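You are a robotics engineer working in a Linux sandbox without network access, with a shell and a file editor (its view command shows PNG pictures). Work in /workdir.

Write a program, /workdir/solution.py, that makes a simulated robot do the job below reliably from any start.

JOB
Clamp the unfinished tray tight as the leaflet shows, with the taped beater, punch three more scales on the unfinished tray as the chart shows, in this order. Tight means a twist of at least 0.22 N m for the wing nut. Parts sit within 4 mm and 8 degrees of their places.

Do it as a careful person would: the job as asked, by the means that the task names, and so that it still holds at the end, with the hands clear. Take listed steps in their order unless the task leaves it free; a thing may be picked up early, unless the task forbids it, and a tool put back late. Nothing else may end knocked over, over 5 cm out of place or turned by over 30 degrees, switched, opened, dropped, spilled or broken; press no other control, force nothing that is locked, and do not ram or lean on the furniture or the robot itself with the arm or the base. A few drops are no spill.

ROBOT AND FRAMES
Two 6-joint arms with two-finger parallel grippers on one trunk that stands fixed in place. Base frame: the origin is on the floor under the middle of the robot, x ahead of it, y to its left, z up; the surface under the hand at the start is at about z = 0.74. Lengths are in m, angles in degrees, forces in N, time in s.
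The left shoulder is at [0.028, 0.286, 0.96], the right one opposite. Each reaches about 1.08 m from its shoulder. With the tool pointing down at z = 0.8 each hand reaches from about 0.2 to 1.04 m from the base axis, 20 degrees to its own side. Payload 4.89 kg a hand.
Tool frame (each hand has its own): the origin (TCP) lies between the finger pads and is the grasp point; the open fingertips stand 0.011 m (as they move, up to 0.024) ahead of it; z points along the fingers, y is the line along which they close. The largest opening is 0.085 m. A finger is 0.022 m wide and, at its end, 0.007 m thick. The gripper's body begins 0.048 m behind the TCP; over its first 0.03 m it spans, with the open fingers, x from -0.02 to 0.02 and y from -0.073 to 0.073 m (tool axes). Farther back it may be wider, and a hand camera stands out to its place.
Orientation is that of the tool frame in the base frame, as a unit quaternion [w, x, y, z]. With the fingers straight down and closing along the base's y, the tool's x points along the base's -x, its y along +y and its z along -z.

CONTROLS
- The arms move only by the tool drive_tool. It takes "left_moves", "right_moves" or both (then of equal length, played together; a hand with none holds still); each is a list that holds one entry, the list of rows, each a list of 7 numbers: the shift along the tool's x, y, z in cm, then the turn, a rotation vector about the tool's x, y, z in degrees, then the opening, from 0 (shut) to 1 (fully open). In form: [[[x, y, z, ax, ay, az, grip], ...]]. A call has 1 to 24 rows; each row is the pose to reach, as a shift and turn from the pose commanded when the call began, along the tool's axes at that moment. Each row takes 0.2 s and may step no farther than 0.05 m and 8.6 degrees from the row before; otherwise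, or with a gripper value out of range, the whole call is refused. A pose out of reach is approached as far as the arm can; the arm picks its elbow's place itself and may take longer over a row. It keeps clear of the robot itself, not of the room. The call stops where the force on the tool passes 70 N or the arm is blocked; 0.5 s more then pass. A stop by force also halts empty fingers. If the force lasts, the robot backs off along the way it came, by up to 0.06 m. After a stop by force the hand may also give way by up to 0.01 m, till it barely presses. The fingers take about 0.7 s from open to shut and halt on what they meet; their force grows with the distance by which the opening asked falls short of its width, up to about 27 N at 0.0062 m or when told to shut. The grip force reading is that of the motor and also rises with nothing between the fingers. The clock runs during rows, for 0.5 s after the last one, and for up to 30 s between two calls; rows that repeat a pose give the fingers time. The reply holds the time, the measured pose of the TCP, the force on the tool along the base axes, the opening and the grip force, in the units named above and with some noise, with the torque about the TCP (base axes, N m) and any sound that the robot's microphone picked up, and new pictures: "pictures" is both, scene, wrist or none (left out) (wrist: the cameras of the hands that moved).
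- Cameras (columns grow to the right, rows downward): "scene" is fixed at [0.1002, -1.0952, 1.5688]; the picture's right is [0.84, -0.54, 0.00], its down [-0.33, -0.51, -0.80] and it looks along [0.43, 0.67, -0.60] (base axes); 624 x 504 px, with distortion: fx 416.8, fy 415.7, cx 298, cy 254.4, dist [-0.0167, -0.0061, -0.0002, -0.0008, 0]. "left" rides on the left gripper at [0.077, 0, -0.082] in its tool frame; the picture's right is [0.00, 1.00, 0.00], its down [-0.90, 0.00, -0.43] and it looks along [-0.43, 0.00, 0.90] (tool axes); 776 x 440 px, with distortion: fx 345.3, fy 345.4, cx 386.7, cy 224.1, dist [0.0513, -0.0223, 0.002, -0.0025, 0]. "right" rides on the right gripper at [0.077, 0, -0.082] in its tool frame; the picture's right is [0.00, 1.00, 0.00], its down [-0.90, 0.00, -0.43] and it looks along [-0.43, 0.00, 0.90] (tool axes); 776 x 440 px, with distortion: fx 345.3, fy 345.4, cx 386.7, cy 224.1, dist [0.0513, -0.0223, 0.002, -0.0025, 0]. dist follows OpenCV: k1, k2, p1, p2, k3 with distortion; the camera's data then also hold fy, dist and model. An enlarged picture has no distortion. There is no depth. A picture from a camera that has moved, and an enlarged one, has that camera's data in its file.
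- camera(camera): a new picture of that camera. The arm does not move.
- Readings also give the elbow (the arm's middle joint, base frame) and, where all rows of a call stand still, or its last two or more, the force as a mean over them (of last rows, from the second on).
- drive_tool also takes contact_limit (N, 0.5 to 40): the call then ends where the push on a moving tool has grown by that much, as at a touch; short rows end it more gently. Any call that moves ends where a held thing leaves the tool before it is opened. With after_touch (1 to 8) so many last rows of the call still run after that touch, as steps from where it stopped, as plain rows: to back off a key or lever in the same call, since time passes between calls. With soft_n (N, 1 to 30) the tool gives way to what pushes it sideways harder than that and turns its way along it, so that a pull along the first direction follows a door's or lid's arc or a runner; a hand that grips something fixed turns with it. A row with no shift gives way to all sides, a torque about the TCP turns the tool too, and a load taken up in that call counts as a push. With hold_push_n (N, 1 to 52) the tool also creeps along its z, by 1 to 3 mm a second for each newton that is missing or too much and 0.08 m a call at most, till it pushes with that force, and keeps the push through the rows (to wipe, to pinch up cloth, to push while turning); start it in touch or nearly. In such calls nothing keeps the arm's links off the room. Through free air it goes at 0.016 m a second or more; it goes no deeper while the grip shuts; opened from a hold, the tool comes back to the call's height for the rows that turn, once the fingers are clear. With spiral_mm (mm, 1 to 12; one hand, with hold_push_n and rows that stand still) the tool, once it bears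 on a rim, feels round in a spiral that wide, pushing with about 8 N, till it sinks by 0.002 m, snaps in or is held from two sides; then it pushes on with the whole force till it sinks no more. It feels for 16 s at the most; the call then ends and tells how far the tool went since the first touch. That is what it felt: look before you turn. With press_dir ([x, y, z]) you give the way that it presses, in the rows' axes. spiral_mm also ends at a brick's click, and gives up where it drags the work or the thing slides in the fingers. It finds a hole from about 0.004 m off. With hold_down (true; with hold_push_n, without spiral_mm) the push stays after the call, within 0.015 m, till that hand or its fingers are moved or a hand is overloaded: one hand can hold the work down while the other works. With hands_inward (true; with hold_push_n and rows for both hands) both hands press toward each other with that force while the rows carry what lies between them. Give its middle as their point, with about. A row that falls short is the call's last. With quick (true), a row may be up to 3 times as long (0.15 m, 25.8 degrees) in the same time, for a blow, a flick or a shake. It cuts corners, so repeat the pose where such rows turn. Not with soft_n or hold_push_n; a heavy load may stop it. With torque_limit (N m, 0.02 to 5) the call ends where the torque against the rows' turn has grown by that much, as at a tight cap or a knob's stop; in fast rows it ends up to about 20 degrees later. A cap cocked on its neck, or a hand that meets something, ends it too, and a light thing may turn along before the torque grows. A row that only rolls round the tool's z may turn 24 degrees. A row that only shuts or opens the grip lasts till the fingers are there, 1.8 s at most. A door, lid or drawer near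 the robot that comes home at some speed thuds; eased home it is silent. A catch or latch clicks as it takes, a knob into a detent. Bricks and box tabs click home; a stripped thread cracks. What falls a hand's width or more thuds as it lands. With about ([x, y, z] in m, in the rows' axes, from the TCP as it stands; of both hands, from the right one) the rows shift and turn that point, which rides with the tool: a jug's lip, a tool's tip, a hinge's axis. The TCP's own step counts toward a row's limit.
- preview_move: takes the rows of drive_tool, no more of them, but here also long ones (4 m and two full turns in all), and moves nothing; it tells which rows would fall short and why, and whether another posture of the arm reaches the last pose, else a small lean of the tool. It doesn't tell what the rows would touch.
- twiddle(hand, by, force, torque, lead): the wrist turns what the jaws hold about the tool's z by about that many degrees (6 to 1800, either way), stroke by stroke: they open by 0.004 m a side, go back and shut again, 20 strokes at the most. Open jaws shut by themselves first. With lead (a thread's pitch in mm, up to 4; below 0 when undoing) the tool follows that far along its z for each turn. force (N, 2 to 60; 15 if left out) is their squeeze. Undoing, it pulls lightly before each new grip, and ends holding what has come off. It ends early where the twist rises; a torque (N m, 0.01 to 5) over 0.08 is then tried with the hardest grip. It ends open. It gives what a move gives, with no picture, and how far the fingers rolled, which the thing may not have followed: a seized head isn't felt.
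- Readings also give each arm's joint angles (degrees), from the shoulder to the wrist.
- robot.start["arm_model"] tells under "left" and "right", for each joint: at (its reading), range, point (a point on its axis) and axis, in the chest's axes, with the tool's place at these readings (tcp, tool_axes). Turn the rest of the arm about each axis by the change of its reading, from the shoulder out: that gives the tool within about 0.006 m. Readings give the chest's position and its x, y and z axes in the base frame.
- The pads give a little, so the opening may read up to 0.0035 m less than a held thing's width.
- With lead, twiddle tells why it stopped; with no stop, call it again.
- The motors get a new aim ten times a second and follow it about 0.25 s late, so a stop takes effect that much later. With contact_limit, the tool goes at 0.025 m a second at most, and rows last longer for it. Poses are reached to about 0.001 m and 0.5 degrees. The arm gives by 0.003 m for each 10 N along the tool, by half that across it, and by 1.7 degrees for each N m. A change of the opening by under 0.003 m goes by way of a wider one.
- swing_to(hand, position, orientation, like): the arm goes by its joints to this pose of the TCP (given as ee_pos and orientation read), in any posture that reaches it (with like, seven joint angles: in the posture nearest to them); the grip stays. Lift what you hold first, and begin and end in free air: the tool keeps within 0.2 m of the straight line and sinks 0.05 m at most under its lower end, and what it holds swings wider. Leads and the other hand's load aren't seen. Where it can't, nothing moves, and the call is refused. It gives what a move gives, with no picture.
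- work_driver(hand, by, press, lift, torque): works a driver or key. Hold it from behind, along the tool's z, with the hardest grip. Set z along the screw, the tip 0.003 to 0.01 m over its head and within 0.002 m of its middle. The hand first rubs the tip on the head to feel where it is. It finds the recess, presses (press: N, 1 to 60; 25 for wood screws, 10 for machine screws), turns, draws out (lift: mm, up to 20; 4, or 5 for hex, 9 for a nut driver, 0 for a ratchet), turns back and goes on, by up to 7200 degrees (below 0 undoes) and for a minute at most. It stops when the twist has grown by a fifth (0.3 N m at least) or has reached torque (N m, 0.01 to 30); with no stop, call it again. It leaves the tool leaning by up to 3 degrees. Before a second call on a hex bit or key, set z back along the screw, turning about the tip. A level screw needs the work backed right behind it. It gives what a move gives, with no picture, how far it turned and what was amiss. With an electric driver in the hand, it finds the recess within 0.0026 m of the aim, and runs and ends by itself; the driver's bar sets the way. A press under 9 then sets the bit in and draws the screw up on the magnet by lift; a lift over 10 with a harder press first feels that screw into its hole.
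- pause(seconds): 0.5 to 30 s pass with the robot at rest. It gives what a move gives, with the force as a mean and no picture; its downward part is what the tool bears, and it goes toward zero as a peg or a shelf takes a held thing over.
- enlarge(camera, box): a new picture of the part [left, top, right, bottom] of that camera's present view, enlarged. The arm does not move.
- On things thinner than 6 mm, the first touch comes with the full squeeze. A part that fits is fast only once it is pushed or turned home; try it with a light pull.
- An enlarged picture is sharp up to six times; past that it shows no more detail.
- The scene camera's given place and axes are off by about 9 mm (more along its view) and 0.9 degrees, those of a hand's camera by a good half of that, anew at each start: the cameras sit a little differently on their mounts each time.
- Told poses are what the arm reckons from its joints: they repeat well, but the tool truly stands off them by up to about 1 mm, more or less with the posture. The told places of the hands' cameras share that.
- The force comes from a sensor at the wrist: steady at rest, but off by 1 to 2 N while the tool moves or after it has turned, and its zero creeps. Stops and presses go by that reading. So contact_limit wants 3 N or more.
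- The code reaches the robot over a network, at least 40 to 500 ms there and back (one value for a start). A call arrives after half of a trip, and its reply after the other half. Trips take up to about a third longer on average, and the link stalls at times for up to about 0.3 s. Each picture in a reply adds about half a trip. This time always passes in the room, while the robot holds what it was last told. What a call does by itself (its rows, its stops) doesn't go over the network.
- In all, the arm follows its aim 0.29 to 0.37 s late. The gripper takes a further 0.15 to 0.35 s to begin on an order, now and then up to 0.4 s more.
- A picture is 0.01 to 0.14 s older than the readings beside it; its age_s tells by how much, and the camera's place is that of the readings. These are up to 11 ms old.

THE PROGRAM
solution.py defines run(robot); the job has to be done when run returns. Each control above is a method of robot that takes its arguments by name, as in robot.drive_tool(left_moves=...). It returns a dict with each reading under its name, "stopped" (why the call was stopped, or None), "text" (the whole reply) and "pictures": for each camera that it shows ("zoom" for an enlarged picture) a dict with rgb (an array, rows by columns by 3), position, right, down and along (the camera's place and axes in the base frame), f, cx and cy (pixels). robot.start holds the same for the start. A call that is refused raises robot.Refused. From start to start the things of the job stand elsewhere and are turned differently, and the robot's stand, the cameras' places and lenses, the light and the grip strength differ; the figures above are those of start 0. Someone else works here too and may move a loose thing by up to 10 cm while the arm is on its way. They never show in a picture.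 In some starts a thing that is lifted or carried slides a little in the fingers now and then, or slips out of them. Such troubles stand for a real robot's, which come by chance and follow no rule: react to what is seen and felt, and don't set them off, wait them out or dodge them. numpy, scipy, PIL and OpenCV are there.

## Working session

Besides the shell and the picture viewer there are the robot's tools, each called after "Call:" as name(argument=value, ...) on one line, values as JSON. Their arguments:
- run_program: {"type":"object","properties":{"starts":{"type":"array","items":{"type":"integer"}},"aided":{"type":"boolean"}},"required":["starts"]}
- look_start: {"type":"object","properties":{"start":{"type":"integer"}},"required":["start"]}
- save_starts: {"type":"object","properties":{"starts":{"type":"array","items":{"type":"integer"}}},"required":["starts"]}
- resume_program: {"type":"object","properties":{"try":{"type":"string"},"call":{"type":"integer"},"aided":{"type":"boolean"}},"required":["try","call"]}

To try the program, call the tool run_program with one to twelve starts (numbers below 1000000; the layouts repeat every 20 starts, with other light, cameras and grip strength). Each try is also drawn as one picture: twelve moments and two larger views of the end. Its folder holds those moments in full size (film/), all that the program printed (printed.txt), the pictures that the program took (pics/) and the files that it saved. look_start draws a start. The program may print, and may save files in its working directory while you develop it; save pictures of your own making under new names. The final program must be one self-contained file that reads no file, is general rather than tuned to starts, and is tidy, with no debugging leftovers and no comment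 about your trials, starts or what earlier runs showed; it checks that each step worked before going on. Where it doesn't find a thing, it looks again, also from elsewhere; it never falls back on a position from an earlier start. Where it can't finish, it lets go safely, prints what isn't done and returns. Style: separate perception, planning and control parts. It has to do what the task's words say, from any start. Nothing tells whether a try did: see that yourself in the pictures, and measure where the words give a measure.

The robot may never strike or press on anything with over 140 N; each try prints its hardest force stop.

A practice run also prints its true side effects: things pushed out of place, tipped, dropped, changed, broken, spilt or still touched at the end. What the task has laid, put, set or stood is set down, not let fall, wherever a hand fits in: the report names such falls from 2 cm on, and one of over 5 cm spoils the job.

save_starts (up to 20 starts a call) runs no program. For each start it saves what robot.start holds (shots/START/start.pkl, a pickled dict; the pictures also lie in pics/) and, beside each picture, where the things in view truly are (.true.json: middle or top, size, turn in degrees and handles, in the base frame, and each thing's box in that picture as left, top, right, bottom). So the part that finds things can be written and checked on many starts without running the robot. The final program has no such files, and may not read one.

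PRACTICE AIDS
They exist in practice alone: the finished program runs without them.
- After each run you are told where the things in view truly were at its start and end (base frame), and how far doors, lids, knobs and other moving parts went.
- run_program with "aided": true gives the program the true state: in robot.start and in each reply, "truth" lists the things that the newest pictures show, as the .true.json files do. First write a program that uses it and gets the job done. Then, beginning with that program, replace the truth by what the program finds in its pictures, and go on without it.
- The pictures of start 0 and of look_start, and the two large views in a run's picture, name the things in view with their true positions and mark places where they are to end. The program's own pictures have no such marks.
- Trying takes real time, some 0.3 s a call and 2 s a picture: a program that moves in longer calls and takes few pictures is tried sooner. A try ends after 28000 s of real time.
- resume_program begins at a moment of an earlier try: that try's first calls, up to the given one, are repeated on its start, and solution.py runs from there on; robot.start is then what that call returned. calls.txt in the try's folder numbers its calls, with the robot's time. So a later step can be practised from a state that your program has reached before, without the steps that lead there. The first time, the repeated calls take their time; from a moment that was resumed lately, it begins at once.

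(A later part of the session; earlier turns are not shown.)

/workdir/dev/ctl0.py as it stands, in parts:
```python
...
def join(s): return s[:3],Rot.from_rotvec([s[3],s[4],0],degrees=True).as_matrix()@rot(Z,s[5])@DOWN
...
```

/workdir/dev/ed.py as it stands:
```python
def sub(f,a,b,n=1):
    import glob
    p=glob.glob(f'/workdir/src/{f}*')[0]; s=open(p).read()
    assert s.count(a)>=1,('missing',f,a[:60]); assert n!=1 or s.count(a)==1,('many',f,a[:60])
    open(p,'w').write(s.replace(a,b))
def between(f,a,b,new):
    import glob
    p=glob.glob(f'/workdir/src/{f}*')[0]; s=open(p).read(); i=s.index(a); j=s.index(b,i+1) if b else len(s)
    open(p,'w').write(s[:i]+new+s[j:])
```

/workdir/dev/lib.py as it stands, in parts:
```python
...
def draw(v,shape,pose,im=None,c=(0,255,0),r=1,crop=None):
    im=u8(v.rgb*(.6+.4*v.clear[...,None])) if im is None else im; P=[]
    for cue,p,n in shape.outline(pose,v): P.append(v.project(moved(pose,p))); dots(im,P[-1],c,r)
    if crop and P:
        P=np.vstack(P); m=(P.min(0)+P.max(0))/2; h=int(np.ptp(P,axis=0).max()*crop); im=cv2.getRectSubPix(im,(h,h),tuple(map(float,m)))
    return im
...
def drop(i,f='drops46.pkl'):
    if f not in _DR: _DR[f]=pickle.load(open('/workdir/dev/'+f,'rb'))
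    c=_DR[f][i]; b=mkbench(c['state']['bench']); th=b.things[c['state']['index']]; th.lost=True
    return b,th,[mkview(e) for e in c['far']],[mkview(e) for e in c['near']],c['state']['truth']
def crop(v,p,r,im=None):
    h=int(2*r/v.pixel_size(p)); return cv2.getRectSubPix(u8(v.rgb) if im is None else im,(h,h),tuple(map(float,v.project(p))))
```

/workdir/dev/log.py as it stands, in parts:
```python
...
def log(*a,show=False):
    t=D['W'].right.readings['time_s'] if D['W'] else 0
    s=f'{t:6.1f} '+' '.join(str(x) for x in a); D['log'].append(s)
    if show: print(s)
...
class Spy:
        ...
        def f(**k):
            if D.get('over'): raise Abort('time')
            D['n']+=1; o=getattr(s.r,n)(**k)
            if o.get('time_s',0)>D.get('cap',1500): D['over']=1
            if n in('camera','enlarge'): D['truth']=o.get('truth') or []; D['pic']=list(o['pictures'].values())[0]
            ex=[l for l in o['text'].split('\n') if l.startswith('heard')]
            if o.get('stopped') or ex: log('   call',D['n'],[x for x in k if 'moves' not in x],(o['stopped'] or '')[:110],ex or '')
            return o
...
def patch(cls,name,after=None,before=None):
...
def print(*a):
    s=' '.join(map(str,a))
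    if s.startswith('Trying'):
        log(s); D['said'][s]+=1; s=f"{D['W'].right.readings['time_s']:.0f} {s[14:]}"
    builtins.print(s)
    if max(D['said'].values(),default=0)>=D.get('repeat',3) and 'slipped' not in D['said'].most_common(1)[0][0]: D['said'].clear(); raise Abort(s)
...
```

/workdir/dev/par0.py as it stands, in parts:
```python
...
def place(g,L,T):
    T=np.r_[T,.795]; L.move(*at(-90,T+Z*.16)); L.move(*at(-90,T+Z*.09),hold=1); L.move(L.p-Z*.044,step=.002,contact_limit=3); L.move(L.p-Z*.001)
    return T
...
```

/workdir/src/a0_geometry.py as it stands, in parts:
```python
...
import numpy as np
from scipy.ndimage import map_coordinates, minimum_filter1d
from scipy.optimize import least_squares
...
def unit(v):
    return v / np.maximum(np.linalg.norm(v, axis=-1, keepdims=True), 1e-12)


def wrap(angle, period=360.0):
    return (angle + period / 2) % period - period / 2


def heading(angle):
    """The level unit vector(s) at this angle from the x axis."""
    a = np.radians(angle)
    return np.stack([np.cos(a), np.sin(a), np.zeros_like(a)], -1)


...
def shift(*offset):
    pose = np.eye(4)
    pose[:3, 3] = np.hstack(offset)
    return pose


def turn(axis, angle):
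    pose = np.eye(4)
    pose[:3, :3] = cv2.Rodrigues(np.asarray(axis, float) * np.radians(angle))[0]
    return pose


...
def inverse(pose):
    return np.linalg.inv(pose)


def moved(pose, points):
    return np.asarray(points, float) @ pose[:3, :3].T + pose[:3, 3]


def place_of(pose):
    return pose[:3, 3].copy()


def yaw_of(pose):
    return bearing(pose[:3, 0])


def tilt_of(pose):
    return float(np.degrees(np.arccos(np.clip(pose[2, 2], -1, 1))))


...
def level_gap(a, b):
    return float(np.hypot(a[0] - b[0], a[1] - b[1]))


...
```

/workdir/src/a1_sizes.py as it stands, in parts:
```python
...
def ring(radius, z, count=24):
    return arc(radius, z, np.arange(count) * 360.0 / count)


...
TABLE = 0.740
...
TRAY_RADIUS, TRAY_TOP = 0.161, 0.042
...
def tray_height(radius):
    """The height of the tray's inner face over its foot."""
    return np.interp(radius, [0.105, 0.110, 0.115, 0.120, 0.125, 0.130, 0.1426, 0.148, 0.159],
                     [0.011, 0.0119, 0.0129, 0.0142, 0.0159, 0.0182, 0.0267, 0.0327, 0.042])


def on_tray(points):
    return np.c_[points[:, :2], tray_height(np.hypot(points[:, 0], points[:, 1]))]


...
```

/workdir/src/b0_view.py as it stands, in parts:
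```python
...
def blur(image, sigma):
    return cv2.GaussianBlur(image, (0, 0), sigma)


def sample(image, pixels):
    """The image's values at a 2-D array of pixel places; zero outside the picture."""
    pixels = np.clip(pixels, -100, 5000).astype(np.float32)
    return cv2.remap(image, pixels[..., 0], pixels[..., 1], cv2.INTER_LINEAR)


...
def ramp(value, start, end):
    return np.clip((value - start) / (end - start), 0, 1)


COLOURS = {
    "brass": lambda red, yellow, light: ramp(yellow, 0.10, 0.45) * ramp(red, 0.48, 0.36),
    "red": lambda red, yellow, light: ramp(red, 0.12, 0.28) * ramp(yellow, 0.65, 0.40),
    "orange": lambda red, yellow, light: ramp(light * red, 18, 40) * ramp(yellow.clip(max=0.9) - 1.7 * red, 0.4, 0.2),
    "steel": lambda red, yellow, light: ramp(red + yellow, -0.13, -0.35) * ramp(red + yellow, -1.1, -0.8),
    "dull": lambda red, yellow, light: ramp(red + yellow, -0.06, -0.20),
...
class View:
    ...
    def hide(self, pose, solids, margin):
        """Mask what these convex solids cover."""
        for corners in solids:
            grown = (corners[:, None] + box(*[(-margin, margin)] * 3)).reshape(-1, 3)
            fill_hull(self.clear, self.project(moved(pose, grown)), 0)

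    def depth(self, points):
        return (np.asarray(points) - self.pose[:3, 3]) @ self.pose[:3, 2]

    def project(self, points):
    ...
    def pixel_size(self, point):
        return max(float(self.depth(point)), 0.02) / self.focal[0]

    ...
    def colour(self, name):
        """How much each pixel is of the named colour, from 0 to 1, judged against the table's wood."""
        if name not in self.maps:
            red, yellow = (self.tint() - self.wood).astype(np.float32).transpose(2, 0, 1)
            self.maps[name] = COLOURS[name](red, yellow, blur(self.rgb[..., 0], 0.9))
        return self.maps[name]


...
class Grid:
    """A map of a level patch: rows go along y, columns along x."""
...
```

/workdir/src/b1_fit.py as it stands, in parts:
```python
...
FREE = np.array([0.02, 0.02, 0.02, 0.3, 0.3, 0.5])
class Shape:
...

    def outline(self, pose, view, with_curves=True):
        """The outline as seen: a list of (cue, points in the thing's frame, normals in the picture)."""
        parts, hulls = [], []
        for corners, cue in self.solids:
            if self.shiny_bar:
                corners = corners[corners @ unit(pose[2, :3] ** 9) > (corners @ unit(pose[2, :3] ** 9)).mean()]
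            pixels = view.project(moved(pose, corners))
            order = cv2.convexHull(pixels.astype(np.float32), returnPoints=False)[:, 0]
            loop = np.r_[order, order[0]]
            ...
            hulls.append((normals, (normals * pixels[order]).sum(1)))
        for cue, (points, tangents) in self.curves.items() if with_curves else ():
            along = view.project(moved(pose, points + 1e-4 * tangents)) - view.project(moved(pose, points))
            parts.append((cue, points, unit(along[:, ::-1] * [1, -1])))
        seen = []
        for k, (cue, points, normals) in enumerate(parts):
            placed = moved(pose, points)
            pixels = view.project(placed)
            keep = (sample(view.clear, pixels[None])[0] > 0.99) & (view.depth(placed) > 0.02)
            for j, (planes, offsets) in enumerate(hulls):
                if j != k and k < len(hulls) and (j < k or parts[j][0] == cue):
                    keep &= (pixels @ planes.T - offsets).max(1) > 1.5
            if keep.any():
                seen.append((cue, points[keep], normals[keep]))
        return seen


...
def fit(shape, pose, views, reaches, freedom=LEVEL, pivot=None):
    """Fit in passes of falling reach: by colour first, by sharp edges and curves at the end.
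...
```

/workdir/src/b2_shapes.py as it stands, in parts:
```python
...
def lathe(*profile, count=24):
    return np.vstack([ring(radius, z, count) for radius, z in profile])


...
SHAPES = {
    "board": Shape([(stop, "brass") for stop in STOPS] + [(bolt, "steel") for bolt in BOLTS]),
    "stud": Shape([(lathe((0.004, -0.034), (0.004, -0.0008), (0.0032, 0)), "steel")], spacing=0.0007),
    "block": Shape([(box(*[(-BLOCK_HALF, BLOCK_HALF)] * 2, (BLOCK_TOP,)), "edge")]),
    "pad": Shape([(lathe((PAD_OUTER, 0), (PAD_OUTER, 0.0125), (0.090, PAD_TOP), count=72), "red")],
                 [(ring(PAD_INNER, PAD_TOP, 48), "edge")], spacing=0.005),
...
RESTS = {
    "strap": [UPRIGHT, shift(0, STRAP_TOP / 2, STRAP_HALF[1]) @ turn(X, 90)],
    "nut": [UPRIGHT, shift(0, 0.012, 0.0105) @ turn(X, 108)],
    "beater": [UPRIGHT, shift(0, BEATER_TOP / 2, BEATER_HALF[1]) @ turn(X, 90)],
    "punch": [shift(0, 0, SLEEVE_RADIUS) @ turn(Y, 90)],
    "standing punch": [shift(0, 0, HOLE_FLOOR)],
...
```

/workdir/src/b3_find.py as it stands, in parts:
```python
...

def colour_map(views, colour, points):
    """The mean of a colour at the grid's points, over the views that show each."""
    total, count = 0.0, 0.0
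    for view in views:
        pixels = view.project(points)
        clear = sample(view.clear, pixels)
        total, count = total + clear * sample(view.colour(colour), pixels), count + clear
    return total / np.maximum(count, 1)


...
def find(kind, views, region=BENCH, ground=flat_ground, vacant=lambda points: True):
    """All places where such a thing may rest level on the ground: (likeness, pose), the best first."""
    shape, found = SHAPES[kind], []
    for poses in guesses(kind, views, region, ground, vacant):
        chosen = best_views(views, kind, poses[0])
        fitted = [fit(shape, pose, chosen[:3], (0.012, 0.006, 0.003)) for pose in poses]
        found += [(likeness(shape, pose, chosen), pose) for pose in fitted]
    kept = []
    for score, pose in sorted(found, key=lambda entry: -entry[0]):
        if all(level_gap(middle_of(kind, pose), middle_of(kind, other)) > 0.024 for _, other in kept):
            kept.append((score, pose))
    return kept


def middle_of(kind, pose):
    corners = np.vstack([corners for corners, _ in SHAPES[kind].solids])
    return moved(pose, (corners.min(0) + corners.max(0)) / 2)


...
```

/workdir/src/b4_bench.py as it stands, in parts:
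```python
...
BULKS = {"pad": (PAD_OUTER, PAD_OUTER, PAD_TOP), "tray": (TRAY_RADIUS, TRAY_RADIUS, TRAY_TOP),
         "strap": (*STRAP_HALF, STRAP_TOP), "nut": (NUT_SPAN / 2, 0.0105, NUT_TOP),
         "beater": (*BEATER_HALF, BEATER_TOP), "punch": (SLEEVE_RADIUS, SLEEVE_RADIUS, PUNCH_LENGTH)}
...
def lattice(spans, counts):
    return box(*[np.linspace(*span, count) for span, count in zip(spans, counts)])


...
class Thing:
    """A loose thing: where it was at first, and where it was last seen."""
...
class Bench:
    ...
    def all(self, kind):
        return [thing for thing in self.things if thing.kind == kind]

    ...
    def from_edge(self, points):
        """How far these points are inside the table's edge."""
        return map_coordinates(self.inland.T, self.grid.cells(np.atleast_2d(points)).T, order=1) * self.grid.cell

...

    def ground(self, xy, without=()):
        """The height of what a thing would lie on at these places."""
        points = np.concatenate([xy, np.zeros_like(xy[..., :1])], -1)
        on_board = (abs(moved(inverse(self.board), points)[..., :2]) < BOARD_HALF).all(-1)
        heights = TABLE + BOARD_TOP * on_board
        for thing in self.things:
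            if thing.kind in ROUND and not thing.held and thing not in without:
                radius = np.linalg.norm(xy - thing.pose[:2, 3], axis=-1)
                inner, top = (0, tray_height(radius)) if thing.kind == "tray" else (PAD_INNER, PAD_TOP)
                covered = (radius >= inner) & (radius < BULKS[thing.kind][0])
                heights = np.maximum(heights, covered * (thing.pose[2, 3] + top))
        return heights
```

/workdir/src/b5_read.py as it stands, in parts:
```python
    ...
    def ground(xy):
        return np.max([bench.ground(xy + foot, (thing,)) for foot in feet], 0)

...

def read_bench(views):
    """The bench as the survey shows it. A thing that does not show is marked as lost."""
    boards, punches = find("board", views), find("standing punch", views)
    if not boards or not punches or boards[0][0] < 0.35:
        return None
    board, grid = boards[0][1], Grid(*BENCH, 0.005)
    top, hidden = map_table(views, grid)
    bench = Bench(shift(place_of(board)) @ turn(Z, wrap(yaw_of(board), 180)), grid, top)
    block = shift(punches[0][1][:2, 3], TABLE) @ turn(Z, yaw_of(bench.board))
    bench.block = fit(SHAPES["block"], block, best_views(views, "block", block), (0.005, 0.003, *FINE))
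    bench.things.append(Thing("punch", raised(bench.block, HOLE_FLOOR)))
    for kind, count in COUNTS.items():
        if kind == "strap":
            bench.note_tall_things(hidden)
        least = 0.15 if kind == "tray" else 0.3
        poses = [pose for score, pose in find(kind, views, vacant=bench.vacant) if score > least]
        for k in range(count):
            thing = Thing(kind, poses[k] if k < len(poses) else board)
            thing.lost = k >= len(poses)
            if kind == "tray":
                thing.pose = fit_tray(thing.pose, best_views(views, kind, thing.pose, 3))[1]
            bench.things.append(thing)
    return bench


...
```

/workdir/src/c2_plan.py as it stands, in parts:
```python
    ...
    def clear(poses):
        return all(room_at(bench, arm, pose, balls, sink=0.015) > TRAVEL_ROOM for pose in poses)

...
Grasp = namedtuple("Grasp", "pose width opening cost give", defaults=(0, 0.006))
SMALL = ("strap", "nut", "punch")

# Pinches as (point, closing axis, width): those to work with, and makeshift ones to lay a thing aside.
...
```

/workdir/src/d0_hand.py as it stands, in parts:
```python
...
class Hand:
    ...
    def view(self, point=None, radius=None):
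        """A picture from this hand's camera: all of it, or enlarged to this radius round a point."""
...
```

```bash
cd /workdir; cat > src/b3_sweep.py <<'E'
# ---- Finding a small part that has fallen, however it lies ----------------------------

SMALL = ("strap", "nut", "punch")
WAYS = heading(np.arange(0, 360, 22.5))[:, :2]
ROLLS = {"strap": (0, 45, 90, -45), "nut": (0, 35, 70, 105, 140, 180), "punch": (0,)}


class Edges:
    """A patch of a view as maps of sharp edges, one for each way that an edge of each colour can face."""

    def __init__(self, view, shape, point, radius, cell, slack):
        self.view, self.shape, self.maps = view.patch(point, radius, cell), shape, {}
        level = np.log(blur(self.view.rgb, 0.6) + 30)
        slopes = np.stack(np.gradient(level - 0.5 * level.mean(2, keepdims=True), axis=(1, 0)), -1)
        energy = (slopes ** 2).sum((2, 3))
        edges = [ramp((3 * ((slopes @ way) ** 2).sum(2) - 2 * energy) / (blur(energy, 2.5) + 2e-5), 0.5, 1.4)
                 for way in WAYS]
        hidden = cv2.erode(self.view.clear, np.ones((5, 5))) < 0.99
        disc = cv2.getStructuringElement(cv2.MORPH_ELLIPSE, (2 * slack + 1,) * 2)
        for cue in {cue for _, cue in shape.solids} | set(shape.curves):
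            inside = ramp(self.view.colour(cue), -0.1, 0.5) if cue in COLOURS else self.view.clear
            maps = np.array([blur(cv2.dilate(edge * np.roll(inside, np.rint(2 * way).astype(int), (1, 0)), disc),
                                  0.6 * slack) for edge, way in zip(edges, WAYS)], np.float32)
            self.maps[cue] = np.where(hidden, np.float32(0.3), maps - 0.3 * np.roll(maps, 4, 0))

    def match(self, pose, reach=0):
        """How well the outline lies on edges, for each shift of up to reach pixels."""
        total, count = np.full((2 * reach + 1,) * 2, 0.3 * 10), 10
        for cue, points, normals in self.shape.outline(pose, self.view, masked=False):
            windows = sliding_window_view(self.maps[cue], total.shape, (1, 2))
            pixels = np.rint(self.view.project(moved(pose, points))).astype(int) - reach
            columns, rows = np.clip(pixels, 0, windows.shape[1] - 1).T
            total, count = total + windows[(normals @ WAYS.T).argmax(1), rows, columns].sum(0), count + len(points)
        return total / count


def attitudes(kind, step):
    """Poses with a part's middle at the origin that cover all the ways in which it can lie or lean."""
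    lying = shift(-middle_of(kind, RESTS[kind][0])) @ RESTS[kind][0]
    slopes = np.arange(0 if kind == "strap" else -4, 5) * 1.4 * step
    return [turn(Z, yaw) @ turn(Y, slope) @ turn(X, roll) @ lying
            for yaw in np.arange(0, 360, step) for slope in slopes[abs(slopes) < 65] for roll in ROLLS[kind]]


def sweep(kind, views, places, cell, count):
    """Try a part in every attitude at each of these nearby places. Gives the best few (score, pose)."""
    middle, size = places.mean(0), max(BULKS[kind][0], BULKS[kind][2] / 2)
    reach = int(np.linalg.norm(places - middle, axis=1).max() / cell) + 1
    seen = [Edges(view, SHAPES[kind], middle, reach * cell + 1.3 * size, cell, 2) for view in views]
    offsets = [(edges.view.project(places) - edges.view.project(middle))[None] + reach for edges in seen]
    found = []
    for pose in attitudes(kind, np.degrees(6 * cell / min(size, 0.035))):
        scores = np.mean([sample(edges.match(shift(middle) @ pose, reach), offset)[0]
                          for edges, offset in zip(seen, offsets)], 0)
        found.append((scores.max(), shift(places[scores.argmax()]) @ pose))
    return sorted(found, key=lambda entry: -entry[0])[:count]


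def crispness(kind, poses, views, cell):
    """For each of these poses close to each other, the share of its outline that shows as a sharp edge."""
    middle = middle_of(kind, poses[0])
    seen = [Edges(view, SHAPES[kind], middle, 0.07, cell, 1) for view in views]
    return [float(np.mean([edges.match(pose) for edges in seen])) for pose in poses]


E
mv src/b3_sweep.py src/b3_small.py
cd dev; python - <<'E'
from ed import *
sub('a0','from scipy.ndimage','from numpy.lib.stride_tricks import sliding_window_view\nfrom scipy.ndimage')
sub('c2','SMALL = ("strap", "nut", "punch")\n','')
sub('b1','def outline(self, pose, view, with_curves=True):','def outline(self, pose, view, with_curves=True, masked=True):')
sub('b1','keep = (sample(view.clear, pixels[None])[0] > 0.99) &','keep = (sample(view.clear, pixels[None])[0] >= 0.99 * masked) &')
sub('b0','''    def depth(self, points):''','''    def patch(self, point, radius, cell):
        """The part of the view round a point, scaled so that a pixel spans one cell there."""
        part, half, scale = copy.copy(self), int(radius / cell), self.pixel_size(point) / cell
        part.focal, part.middle = self.focal * scale, (self.middle - self.project(point)) * scale + half
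        pixels = Grid((-half, -half), (half + 1, half + 1), 1).xy / scale + self.project(point)
        part.rgb, part.clear, part.maps = sample(blur(self.rgb, 0.4 / scale), pixels), sample(self.clear, pixels), {}
        return part

    def depth(self, points):''')
E
cat > t23.py <<'E'
from lib import *
def hide_tray(b,views,p):
    tray=b.one('tray')
    if p[2]<b.ground(p[:2])+.0 or level_gap(p,place_of(tray.pose))>TRAY_RADIUS:
        if p[2]<tray.pose[2,3]+TRAY_TOP:
            for v in views: v.hide(tray.pose,[lathe((TRAY_RADIUS,TRAY_TOP),(.125,.018),count=72)],.001)
def one(i):
    b,th,far,near,t=drop(i); c=np.array(t['centre']); kind=th.kind
    if not near or i==9: return
    rng=np.random.default_rng(i); g=c+rng.uniform(-.01,.01,3); t0=time.time(); hide_tray(b,near,c)
    places=g+lattice([(-.02,.02)]*3,[27]*3)
    F=sweep(kind,near,places,.001,8); t1=time.time()
    P=[fit(SHAPES[kind],p,near,(.0025,.0025,.0015,.001),FREE) for _,p in F]; S=crispness(kind,P,near,.0005); k=int(np.argmax(S)); p=P[k]
    e=(Thing(kind,p).middle()-c)*1000
    print(i,kind,f'sweep {F[0][0]:.2f} k{k} score {S[k]:.2f} err',e.round(1),f'tilt {tilt_of(p):.0f}/{t["tilt"]} yaw {wrap(yaw_of(p)-t["yaw"],180):.0f}',f'{t1-t0:.1f}s {time.time()-t1:.1f}s',flush=True)
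    return [crop(v,c,.05,draw(v,SHAPES[kind],p)) for v in near]
if __name__=='__main__':
    import multiprocessing as mp
    I=[int(a) for a in sys.argv[1:]] or range(55)
    with mp.Pool(2) as P: R=P.map(one,I,1)
    pickle.dump(dict(zip(I,R)),open('ims.pkl','wb'))
E
export OMP_NUM_THREADS=1; python t23.py | sort -n
```

```text
0 strap sweep 0.88 k1 score 0.93 err [-0.1  0.1  1.1] tilt 1/0 yaw 0 1.7s 0.6s
1 strap sweep 0.89 k6 score 0.93 err [ 0.2 -0.5  0.5] tilt 1/0 yaw 0 1.7s 0.6s
2 nut sweep 0.74 k0 score 0.79 err [-0.2 -0.8  0.8] tilt 0/0 yaw -0 3.2s 0.5s
3 nut sweep 0.65 k7 score 0.63 err [ 1.6 -0.6 -2.7] tilt 3/0 yaw -1 4.0s 0.7s
4 punch sweep 0.74 k1 score 0.58 err [ 4.  -0.3  1.5] tilt 93/90 yaw -74 1.0s 0.5s
6 strap sweep 0.88 k5 score 0.90 err [-0.2  0.6  1.5] tilt 2/0 yaw 1 2.0s 0.6s
7 nut sweep 0.74 k0 score 0.78 err [-0.   0.2  0.7] tilt 4/4 yaw 0 4.1s 0.7s
10 strap sweep 0.85 k4 score 0.88 err [0.3 0.5 0.7] tilt 5/4 yaw 0 2.0s 0.6s
11 strap sweep 0.88 k5 score 0.92 err [ 1.2 -1.1  0.5] tilt 1/0 yaw 0 2.1s 0.6s
12 nut sweep 0.73 k4 score 0.60 err [ 1.2 -0.3  1.2] tilt 102/103 yaw 0 3.8s 0.5s
13 nut sweep 0.69 k2 score 0.72 err [ 1.1 -0.2  1. ] tilt 11/11 yaw 0 4.1s 0.7s
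14 punch sweep 0.78 k0 score 0.69 err [ 1.3 -0.   1.7] tilt 91/89 yaw -13 1.1s 0.5s
15 strap sweep 0.88 k0 score 0.88 err [-0.7 -0.1 -0.2] tilt 1/0 yaw 0 2.0s 0.6s
16 strap sweep 0.88 k0 score 0.93 err [-0.5  0.   0.3] tilt 1/0 yaw -0 1.9s 0.5s
17 nut sweep 0.75 k6 score 0.77 err [-0.2  0.5  0.3] tilt 0/0 yaw -0 3.9s 0.6s
18 nut sweep 0.82 k4 score 0.79 err [-0.9  0.1  0.9] tilt 1/0 yaw -1 3.3s 0.5s
19 punch sweep 0.76 k1 score 0.63 err [ 3.3 -0.6  0.6] tilt 91/90 yaw 1 1.3s 0.7s
20 strap sweep 0.85 k4 score 0.91 err [0.1 0.1 0.6] tilt 1/0 yaw 0 1.8s 0.6s
21 strap sweep 0.81 k6 score 0.87 err [ 0.4 -0.2 -0.2] tilt 28/28 yaw 0 2.3s 0.6s
22 nut sweep 0.85 k6 score 0.80 err [0.4 0.4 0.8] tilt 110/113 yaw -1 4.5s 0.7s
23 nut sweep 0.41 k2 score 0.40 err [ 1.2 -0.1 -5.8] tilt 95/103 yaw -0 3.2s 0.4s
24 punch sweep 0.76 k1 score 0.67 err [ 0.7 -0.3  1.1] tilt 82/81 yaw 64 1.3s 0.7s
25 strap sweep 0.72 k2 score 0.76 err [-0.3  0.7  1.1] tilt 1/1 yaw -0 1.7s 0.5s
26 strap sweep 0.80 k1 score 0.84 err [-0.5 -0.   0.7] tilt 2/180 yaw 0 2.1s 0.6s
27 nut sweep 0.76 k4 score 0.75 err [0.4 0.3 0.9] tilt 0/0 yaw 0 3.3s 0.7s
28 nut sweep 0.66 k0 score 0.72 err [ 0.3 -0.4  0.6] tilt 11/11 yaw 0 4.3s 0.6s
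29 punch sweep 0.67 k3 score 0.57 err [-0.4 -0.1  1.2] tilt 74/72 yaw 72 1.4s 0.7s
30 strap sweep 0.56 k4 score 0.62 err [11.  18.3 19.9] tilt 81/180 yaw -11 2.4s 0.5s
31 strap sweep 0.86 k6 score 0.91 err [0.1 0.3 1.5] tilt 2/0 yaw 1 2.1s 0.6s
32 nut sweep 0.58 k1 score 0.56 err [-0.2 -0.8  0.3] tilt 100/103 yaw -0 3.5s 0.9s
33 nut sweep 0.77 k6 score 0.75 err [-0.6 -0.4  1.2] tilt 1/0 yaw -0 4.0s 0.7s
34 punch sweep 0.72 k0 score 0.72 err [-1.3 -0.3  2.6] tilt 51/51 yaw -67 1.5s 0.6s
35 strap sweep 0.84 k2 score 0.91 err [ 0.  -0.6  0.5] tilt 1/0 yaw 0 1.9s 0.5s
36 strap sweep 0.85 k3 score 0.94 err [ 0.1 -0.   0.3] tilt 31/30 yaw 0 2.3s 0.6s
37 nut sweep 0.61 k0 score 0.59 err [ 0.4  0.  -0.4] tilt 11/11 yaw -0 3.6s 0.7s
38 nut sweep 0.74 k5 score 0.84 err [ 0.2 -0.2  0.7] tilt 1/0 yaw 0 3.4s 0.5s
39 punch sweep 0.73 k0 score 0.68 err [-0.4  1.1  0.3] tilt 90/89 yaw 8 1.4s 0.7s
40 strap sweep 0.84 k3 score 0.88 err [-0.3 -1.   1. ] tilt 4/3 yaw 0 1.5s 0.4s
41 strap sweep 0.88 k2 score 0.80 err [-0.7 -0.6 -4.4] tilt 6/0 yaw 1 2.3s 0.7s
42 nut sweep 0.62 k0 score 0.64 err [-0.3 -0.8  0.7] tilt 105/103 yaw -0 3.7s 0.7s
43 nut sweep 0.60 k4 score 0.53 err [ 1.2 -0.9 -1.3] tilt 6/0 yaw -2 4.4s 0.6s
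44 punch sweep 0.65 k2 score 0.53 err [ 2.2 -1.5  0.6] tilt 85/90 yaw -43 1.6s 0.7s
45 strap sweep 0.71 k4 score 0.71 err [-0.5 -0.3  1.7] tilt 7/10 yaw -1 2.4s 0.5s
46 strap sweep 0.79 k0 score 0.82 err [-1.6 -1.   2.1] tilt 87/90 yaw 1 2.3s 0.6s
47 nut sweep 0.78 k0 score 0.74 err [ 0.8  0.1 -0. ] tilt 1/0 yaw -0 3.6s 0.5s
48 nut sweep 0.87 k0 score 0.92 err [ 0.8 -0.4  0.6] tilt 180/180 yaw -0 4.5s 0.7s
49 punch sweep 0.75 k5 score 0.74 err [2.1 1.2 1.6] tilt 101/99 yaw 62 1.2s 0.7s
50 strap sweep 0.81 k0 score 0.79 err [-0.6  0.9  0.6] tilt 3/6 yaw 0 2.4s 0.7s
51 strap sweep 0.89 k0 score 0.93 err [-0.1  1.1  1.3] tilt 2/0 yaw -0 2.0s 0.6s
52 nut sweep 0.73 k0 score 0.74 err [-0.5  0.5  1.3] tilt 103/103 yaw -0 4.5s 0.7s
53 nut sweep 0.67 k0 score 0.68 err [-0.4  1.   0.7] tilt 1/0 yaw 1 3.4s 0.5s
54 punch sweep 0.76 k2 score 0.64 err [0.6 1.7 1.6] tilt 91/90 yaw 84 1.3s 0.6s
```

```bash
cd /workdir/dev; python - <<'E'
from ed import *
sub('b3_small','ROLLS = {','UNSEEN = 0.42\nROLLS = {')
sub('b3_small','np.float32(0.3)','np.float32(UNSEEN)')
sub('b3_small','0.3 * 10), 10','UNSEEN * 10), 10')
sub('b4','''    def ground(self, xy''','''    def in_tray(self, points):
        x, y, z = moved(inverse(self.one("tray").pose), points).T
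        return (np.hypot(x, y) < TRAY_RADIUS + 0.03) & (z > tray_height(np.hypot(x, y)))

    def sees(self, eye, point):
        """Whether nothing stands between the eye and a place."""
        return self.gaps(point + np.outer(np.arange(0.02, 0.2, 0.004), unit(eye - point)), self.loose()).min() > 0.004

    def loose(self):
        return [thing for thing in self.things if thing.lost or thing.kind in SMALL]

    def ground(self, xy''')
sub('b5','''def read_bench(views):''','''def masked_views(bench, thing, views, point):
    """The views without the known things that hide this place or that could be taken for the thing."""
    masked = [copy.copy(view) for view in views]
    for view in masked:
        view.clear = view.clear.copy()
        for other in bench.all(thing.kind):
            if other is not thing and not other.lost:
                view.hide(other.pose, [corners for corners, _ in SHAPES[other.kind].solids], 0.001)
        if not bench.in_tray(point):
            view.hide(bench.one("tray").pose, [lathe((TRAY_RADIUS, TRAY_TOP), (0.125, 0.018), count=72)], 0.001)
    return masked


def resting_places(bench, thing, places):
    """Those of the places where a fallen part's middle can be: close to something, and inside nothing."""
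    gaps = np.minimum(bench.gaps(places, [other for other in bench.things if other is thing or other.lost]),
                      places[:, 2] - TABLE)
    return places[(gaps > 0.001) & (gaps < 0.026) & (bench.from_edge(places) > 0)]


def fallen_candidates(bench, thing, views, region):
    """Where in this region a small part may lie or lean: (score, pose), the best first."""
    found = []
    for corner in Grid(*region, 0.105).points(TABLE).reshape(-1, 3):
        places = resting_places(bench, thing, corner + lattice(((0, 0.102), (0, 0.102), (0.006, 0.126)), (35, 35, 19)))
        for group in (places[bench.in_tray(places)], places[~bench.in_tray(places)]):
            if len(group):
                found += sweep(thing.kind, masked_views(bench, thing, views, group[0]), group, 0.002, 1)
    return sorted(found, key=lambda entry: -entry[0])


def read_bench(views):''')
E
cat > t24.py <<'E'
from lib import *
def one(i):
    b,th,far,near,t=drop(i); c=np.array(t['centre']); kind=th.kind
    if i==9: return
    t0=time.time(); p=th.middle()[:2]
    F=fallen_candidates(b,th,far,(p-.21,p+.2)); t1=time.time()
    out=[]
    for s,q in F[:6]:
        V=masked_views(b,th,far,middle_of(kind,q)); q2=fit(SHAPES[kind],q,V,(.0025,.0025,.0015),FREE)
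        out.append((s,crispness(kind,[q2],V,.001)[0],np.linalg.norm(Thing(kind,q).middle()-c)*1000))
    print(i,kind,f'd{level_gap(c,p)*100:.0f}',' | '.join(f'{s:.2f} {s2:.2f}{"*" if e<10 else "~" if e<40 else " "}' for s,s2,e in out),f'{t1-t0:.0f}s',flush=True)
if __name__=='__main__':
    import multiprocessing as mp
    I=[int(a) for a in sys.argv[1:]] or range(55)
    with mp.Pool(2) as P: R=P.map(one,I,1)
E
export OMP_NUM_THREADS=1; timeout 570 python t24.py | sort -n
```

```text
0 strap d8 0.71 0.79* | 0.66 0.64  | 0.60 0.46  | 0.60 0.48  | 0.58 0.44  | 0.53 0.40  17s
1 strap d7 0.76 0.84* | 0.69 0.41  | 0.67 0.37  | 0.66 0.50  | 0.65 0.31  | 0.62 0.51  24s
2 nut d8 0.55 0.54* | 0.47 0.37  | 0.44 0.38  | 0.42 0.38  | 0.42 0.40  | 0.42 0.40  27s
3 nut d12 0.46 0.36  | 0.44 0.21~ | 0.44 0.42  | 0.42 0.42  | 0.42 0.41  | 0.42 0.42  29s
4 punch d6 0.67 0.62* | 0.64 0.65* | 0.43 0.39  | 0.43 0.40  | 0.42 0.42  | 0.42 0.42  17s
5 strap d7 0.67 0.51  | 0.66 0.46  | 0.62 0.42  | 0.58 0.47  | 0.57 0.33  | 0.56 0.48  24s
6 strap d9 0.81 0.88* | 0.59 0.50  | 0.59 0.48  | 0.59 0.57  | 0.58 0.54  | 0.54 0.35  13s
7 nut d10 0.42 0.22  | 0.42 0.42  | 0.42 0.40  | 0.42 0.42  | 0.42 0.42  | 0.42 0.42  34s
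8 nut d59 0.42 0.42  | 0.42 0.42  | 0.42 0.41  | 0.42 0.39  | 0.42 0.38  | 0.42 0.42  31s
10 strap d8 0.70 0.82* | 0.70 0.53  | 0.68 0.60  | 0.64 0.49  | 0.64 0.50  | 0.63 0.45  25s
11 strap d15 0.81 0.89* | 0.67 0.58  | 0.67 0.41  | 0.67 0.43  | 0.67 0.42  | 0.63 0.42  26s
12 nut d13 0.46 0.34  | 0.44 0.36  | 0.43 0.45* | 0.43 0.29  | 0.42 0.37  | 0.42 0.36  33s
13 nut d7 0.57 0.37* | 0.45 0.36  | 0.43 0.41  | 0.42 0.42  | 0.42 0.42  | 0.42 0.39  31s
14 punch d6 0.69 0.58* | 0.67 0.64* | 0.43 0.43  | 0.43 0.37  | 0.43 0.40  | 0.43 0.37  18s
15 strap d11 0.74 0.85* | 0.68 0.85* | 0.66 0.37  | 0.64 0.55  | 0.64 0.56  | 0.62 0.85* 22s
16 strap d8 0.69 0.69* | 0.67 0.34  | 0.66 0.50  | 0.65 0.38  | 0.63 0.31  | 0.62 0.36  22s
17 nut d9 0.51 0.52* | 0.45 0.35  | 0.44 0.35  | 0.44 0.38  | 0.43 0.29~ | 0.42 0.40  38s
18 nut d9 0.50 0.59* | 0.46 0.37  | 0.46 0.23  | 0.45 0.37  | 0.43 0.34  | 0.42 0.42  41s
19 punch d7 0.56 0.53* | 0.54 0.55* | 0.43 0.38  | 0.42 0.34  | 0.42 0.41  | 0.42 0.33  20s
20 strap d7 0.76 0.88* | 0.74 0.56  | 0.72 0.59  | 0.69 0.27  | 0.64 0.28  | 0.64 0.47  36s
21 strap d8 0.68 0.33  | 0.68 0.33  | 0.67 0.52  | 0.67 0.40  | 0.65 0.52  | 0.64 0.77* 34s
22 nut d9 0.69 0.78* | 0.44 0.42  | 0.43 0.38  | 0.42 0.40  | 0.42 0.42  | 0.42 0.42  38s
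23 nut d5 0.46 0.38  | 0.46 0.44* | 0.45 0.39  | 0.42 0.42  | 0.42 0.42  | 0.42 0.41  39s
24 punch d5 0.65 0.60* | 0.61 0.60* | 0.43 0.38  | 0.43 0.34  | 0.43 0.38  | 0.42 0.41  18s
25 strap d6 0.72 0.49~ | 0.71 0.74* | 0.69 0.32  | 0.68 0.48  | 0.66 0.51  | 0.64 0.29  23s
26 strap d5 0.68 0.32  | 0.68 0.57  | 0.67 0.49  | 0.66 0.39  | 0.66 0.41  | 0.65 0.76* 22s
27 nut d10 0.46 0.44* | 0.43 0.27  | 0.42 0.34  | 0.42 0.42  | 0.42 0.42  | 0.42 0.42  34s
28 nut d6 0.57 0.34* | 0.46 0.45  | 0.43 0.30  | 0.42 0.39  | 0.42 0.42  | 0.42 0.42  27s
29 punch d6 0.59 0.52* | 0.54 0.47* | 0.43 0.37  | 0.43 0.38  | 0.42 0.38  | 0.42 0.39  14s
30 strap d8 0.69 0.38  | 0.67 0.46  | 0.64 0.37  | 0.59 0.21  | 0.59 0.51  | 0.58 0.45  21s
31 strap d9 0.82 0.88* | 0.49 0.43  | 0.48 0.49  | 0.48 0.31  | 0.48 0.48  | 0.47 0.44  8s
32 nut d4 0.67 0.53* | 0.52 0.35~ | 0.43 0.31  | 0.42 0.42  | 0.42 0.42  | 0.42 0.42  32s
33 nut d10 0.62 0.61* | 0.42 0.42  | 0.42 0.42  | 0.42 0.41  | 0.42 0.42  | 0.42 0.42  38s
34 punch d7 0.67 0.61* | 0.58 0.61* | 0.44 0.41  | 0.44 0.38  | 0.43 0.40  | 0.43 0.43  16s
35 strap d7 0.78 0.88* | 0.74 0.54  | 0.73 0.41  | 0.71 0.34  | 0.71 0.44  | 0.67 0.23  21s
36 strap d14 0.73 0.92* | 0.67 0.29  | 0.66 0.51  | 0.65 0.48  | 0.65 0.35  | 0.64 0.50  17s
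37 nut d8 0.50 0.49* | 0.45 0.42  | 0.45 0.22  | 0.45 0.32  | 0.42 0.32  | 0.42 0.42  32s
38 nut d2 0.60 0.63* | 0.60 0.63* | 0.48 0.36  | 0.44 0.42  | 0.44 0.41  | 0.44 0.42  25s
39 punch d3 0.67 0.43* | 0.65 0.56* | 0.43 0.40  | 0.43 0.41  | 0.43 0.40  | 0.43 0.38  15s
40 strap d9 0.74 0.85* | 0.68 0.85* | 0.67 0.41  | 0.65 0.50  | 0.60 0.47  | 0.60 0.47  17s
41 strap d4 0.75 0.85* | 0.65 0.43  | 0.64 0.38  | 0.64 0.29  | 0.64 0.48  | 0.60 0.34  17s
42 nut d1 0.61 0.67* | 0.47 0.33~ | 0.42 0.41  | 0.42 0.38  | 0.42 0.42  | 0.42 0.41  29s
43 nut d3 0.48 0.45* | 0.46 0.31  | 0.43 0.37  | 0.42 0.37  | 0.42 0.39  | 0.42 0.33~ 26s
```

```bash
cd /workdir/dev; python - <<'E'
from ed import *
between('b3_small','        hidden = cv2.erode','    def match(','''        hidden = cv2.erode(self.view.clear, np.ones((5, 5))) < 0.99
        disc = cv2.getStructuringElement(cv2.MORPH_ELLIPSE, (2 * slack + 1,) * 2)
        for cue in {cue for _, cue in shape.solids} | set(shape.curves):
            colour = self.view.colour(cue) if cue in COLOURS else self.view.clear
            inside = np.array([np.roll(colour, np.rint(1.5 * way).astype(int), (1, 0)) for way in WAYS])
            borders = np.maximum(edges * ramp(inside, -0.1, 0.5), inside - np.roll(inside, len(WAYS) // 2, 0))
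            maps = np.array([blur(cv2.dilate(border, disc), 0.6 * slack) for border in borders], np.float32)
            self.maps[cue] = np.where(hidden, np.float32(UNSEEN), maps - 0.3 * np.roll(maps, len(WAYS) // 4, 0))

''')
between('b5','def masked_views','def resting_places','''def masked_views(bench, thing, views, in_tray):
    """The views of the tray's inside or of all else, less the known things that are like this one."""
    masked, tray = [copy.copy(view) for view in views], bench.one("tray")
    for view, whole in zip(masked, views):
        view.clear = whole.clear.copy()
        if in_tray:
            view.hide(tray.pose, [on_tray(ring(0.148, 0, 72))], 0)
            view.clear = whole.clear - view.clear
        else:
            view.hide(tray.pose, [lathe((TRAY_RADIUS, TRAY_TOP), (0.125, 0.018), count=72)], 0.001)
        for other in bench.all(thing.kind):
            if other is not thing and not other.lost:
                view.hide(other.pose, [corners for corners, _ in SHAPES[other.kind].solids], 0.002)
    return masked


''')
between('b5','def fallen_candidates','def read_bench','''def fallen_candidates(bench, thing, views, region):
    """Where in this region a small part may lie or lean: (score, pose), the best first."""
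    found, kind, colour = [], thing.kind, SHAPES[thing.kind].solids[0][1]
    tile = lattice(((0, 0.069), (0, 0.069), (0.006, 0.126)), (24, 24, 25))
    masked = {in_tray: masked_views(bench, thing, views, in_tray) for in_tray in (False, True)}
    for corner in Grid(*region, 0.072).points(TABLE).reshape(-1, 3):
        for in_tray, seen in masked.items():
            places = corner + tile
            places = places[(bench.in_tray(places) == in_tray) & (colour_map(seen, colour, places[None])[0] > 0.3)]
            places = resting_places(bench, thing, places)
            if len(places) > 5:
                found += [(score, pose, seen) for score, pose in sweep(kind, seen, places, 0.0018, 1)]
    found = [(fit(SHAPES[kind], pose, seen, (0.0025, 0.0025, 0.0015), FREE), seen,score) for score, pose, seen in ranked(found)[:16]]
    return ranked((crispness(kind, [pose], seen, 0.0012)[0], pose,score) for pose, seen,score in found)


''')
sub('b3_find','''def colour_map(''','''def ranked(fits):
    """These pairs of a score and a pose, the best first."""
    return sorted(fits, key=lambda entry: -entry[0])


def colour_map(''')
sub('b3_find','in sorted(found, key=lambda entry: -entry[0]):','in ranked(found):')
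sub('b3_small','sorted(found, key=lambda entry: -entry[0])[:count]','ranked(found)[:count]')
E
cat > t24.py <<'E'
from lib import *
def one(i):
    b,th,far,near,t=drop(i); c=np.array(t['centre']); kind=th.kind
    if i==9: return
    t0=time.time(); p=th.middle()[:2]
    F=fallen_candidates(b,th,far,(p-.21,p+.2)); t1=time.time()
    out=[(f[-1],f[0],np.linalg.norm(Thing(kind,f[1]).middle()-c)*1000) for f in F[:4]]
    print(i,kind,f'd{level_gap(c,p)*100:.0f}',' | '.join(f'{s:.2f} {s2:.2f}{"*" if e<10 else "~" if e<40 else " "}' for s,s2,e in out),f'{t1-t0:.0f}s',flush=True)
if __name__=='__main__':
    import multiprocessing as mp
    I=[int(a) for a in sys.argv[1:]] or range(55)
    with mp.Pool(2) as P: R=P.map(one,I,1)
E
export OMP_NUM_THREADS=1; timeout 570 python t24.py | sort -k2,2 -k1,1n
```

```text
2 nut d8 0.66 0.70* | 0.42 0.40  | 0.42 0.36  | 0.44 0.35  6s
3 nut d12 0.58 0.48~ | 0.58 0.42* | 0.42 0.41  | 0.42 0.39  4s
7 nut d10 0.59 0.56* | 0.43 0.37  | 0.41 0.36  | 0.44 0.36  4s
8 nut d59 0.41 0.42  | 0.44 0.42  | 0.42 0.41  | 0.41 0.40  8s
12 nut d13 0.57 0.45* | 0.57 0.44* | 0.42 0.39  | 0.41 0.36  6s
13 nut d7 0.65 0.59* | 0.57 0.46* | 0.43 0.41  | 0.42 0.41  7s
17 nut d9 0.61 0.63* | 0.42 0.39  | 0.40 0.37  | 0.45 0.34~ 7s
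18 nut d9 0.66 0.71* | 0.53 0.40~ | 0.42 0.39  | 0.43 0.37  5s
22 nut d9 0.79 0.84* | 0.51 0.45  | 0.42 0.41  | 0.42 0.41  11s
23 nut d5 0.52 0.50* | 0.42 0.40  | 0.42 0.35  | 0.37 0.27~ 4s
27 nut d10 0.54 0.60* | 0.41 0.41  | 0.41 0.41  | 0.43 0.35  7s
28 nut d6 0.71 0.60* | 0.43 0.38  | 0.38 0.35  | 0.50 0.35~ 6s
32 nut d4 0.69 0.68* | 0.66 0.68* | 0.41 0.35  3s
33 nut d10 0.71 0.73* | 0.42 0.39  | 0.40 0.33  | 0.37 0.31~ 4s
37 nut d8 0.62 0.65* | 0.53 0.54* | 0.42 0.42  | 0.42 0.42  8s
38 nut d2 0.72 0.75* | 0.49 0.46  | 0.46 0.40  | 0.58 0.39* 10s
42 nut d1 0.68 0.70* | 0.63 0.60* | 0.56 0.43* | 0.53 0.40~ 6s
43 nut d3 0.57 0.57* | 0.59 0.57* | 0.43 0.36~ | 0.42 0.36  6s
47 nut d11 0.57 0.42* | 0.42 0.41  | 0.42 0.36  | 0.42 0.35  6s
48 nut d12 0.73 0.76* | 0.63 0.76* | 0.42 0.41  | 0.42 0.40  11s
52 nut d5 0.73 0.78* | 0.55 0.40~ | 0.39 0.35  | 0.34 0.20~ 4s
53 nut d7 0.64 0.66* | 0.40 0.34  | 0.40 0.22~ 4s
4 punch d6 0.73 0.72* | 0.69 0.69* | 0.33 0.29~ 1s
14 punch d6 0.73 0.67* | 0.66 0.59* | 0.44 0.44  | 0.41 0.43  2s
19 punch d7 0.70 0.57* | 0.60 0.55* | 0.62 0.43* | 0.43 0.42  4s
24 punch d5 0.69 0.68* | 0.69 0.59* | 0.39 0.37  2s
29 punch d6 0.62 0.57* | 0.62 0.50* | 0.37 0.32  | 0.39 0.28~ 3s
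34 punch d7 0.71 0.69* | 0.60 0.53~ | 0.48 0.51~ | 0.53 0.40~ 2s
39 punch d3 0.71 0.69* | 0.68 0.52* | 0.47 0.46  | 0.44 0.39  3s
44 punch d6 0.66 0.50* | 0.40 0.40  | 0.56 0.40* | 0.47 0.39  3s
49 punch d5 0.73 0.77* | 0.51 0.43~ | 0.44 0.38~ 2s
54 punch d4 0.71 0.68* | 0.63 0.68* 1s
0 strap d8 0.78 0.84* | 0.64 0.75* | 0.65 0.61  | 0.60 0.61  20s
1 strap d7 0.80 0.85* | 0.71 0.85* | 0.61 0.57  | 0.65 0.51  20s
5 strap d7 0.61 0.55  | 0.59 0.53  | 0.60 0.52  | 0.57 0.48  26s
6 strap d9 0.76 0.88* | 0.61 0.63  | 0.61 0.56  | 0.54 0.56  17s
10 strap d8 0.71 0.80* | 0.61 0.59  | 0.60 0.55  | 0.63 0.55  24s
11 strap d15 0.78 0.86* | 0.66 0.61  | 0.68 0.59  | 0.59 0.54~ 16s
15 strap d11 0.77 0.84* | 0.63 0.55  | 0.61 0.54  | 0.58 0.54  21s
16 strap d8 0.62 0.72* | 0.62 0.72* | 0.65 0.63  | 0.62 0.50  20s
20 strap d7 0.74 0.87* | 0.70 0.60  | 0.59 0.58  | 0.74 0.58  28s
21 strap d8 0.62 0.75* | 0.57 0.58  | 0.67 0.58  | 0.67 0.55  24s
25 strap d6 0.72 0.74* | 0.64 0.66  | 0.59 0.62  | 0.62 0.58  23s
26 strap d5 0.63 0.71* | 0.64 0.71* | 0.63 0.59  | 0.66 0.52  22s
30 strap d8 0.62 0.60  | 0.65 0.57  | 0.59 0.55  | 0.59 0.54  30s
31 strap d9 0.82 0.87* | 0.63 0.85* | 0.44 0.48  | 0.44 0.46  8s
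35 strap d7 0.78 0.87* | 0.73 0.87* | 0.74 0.59  | 0.65 0.58  28s
36 strap d14 0.66 0.89* | 0.77 0.89* | 0.67 0.89* | 0.58 0.53* 20s
40 strap d9 0.76 0.85* | 0.58 0.82* | 0.61 0.58  | 0.58 0.56  31s
41 strap d4 0.75 0.86* | 0.66 0.57  | 0.51 0.54  | 0.62 0.52  24s
45 strap d7 0.78 0.70* | 0.66 0.60  | 0.61 0.55  | 0.72 0.55* 19s
46 strap d10 0.73 0.75* | 0.51 0.51  | 0.50 0.50  | 0.49 0.49  16s
50 strap d8 0.65 0.83* | 0.74 0.83* | 0.58 0.59  | 0.66 0.58  23s
51 strap d15 0.74 0.88* | 0.82 0.88* | 0.56 0.57  | 0.67 0.57  19s
```

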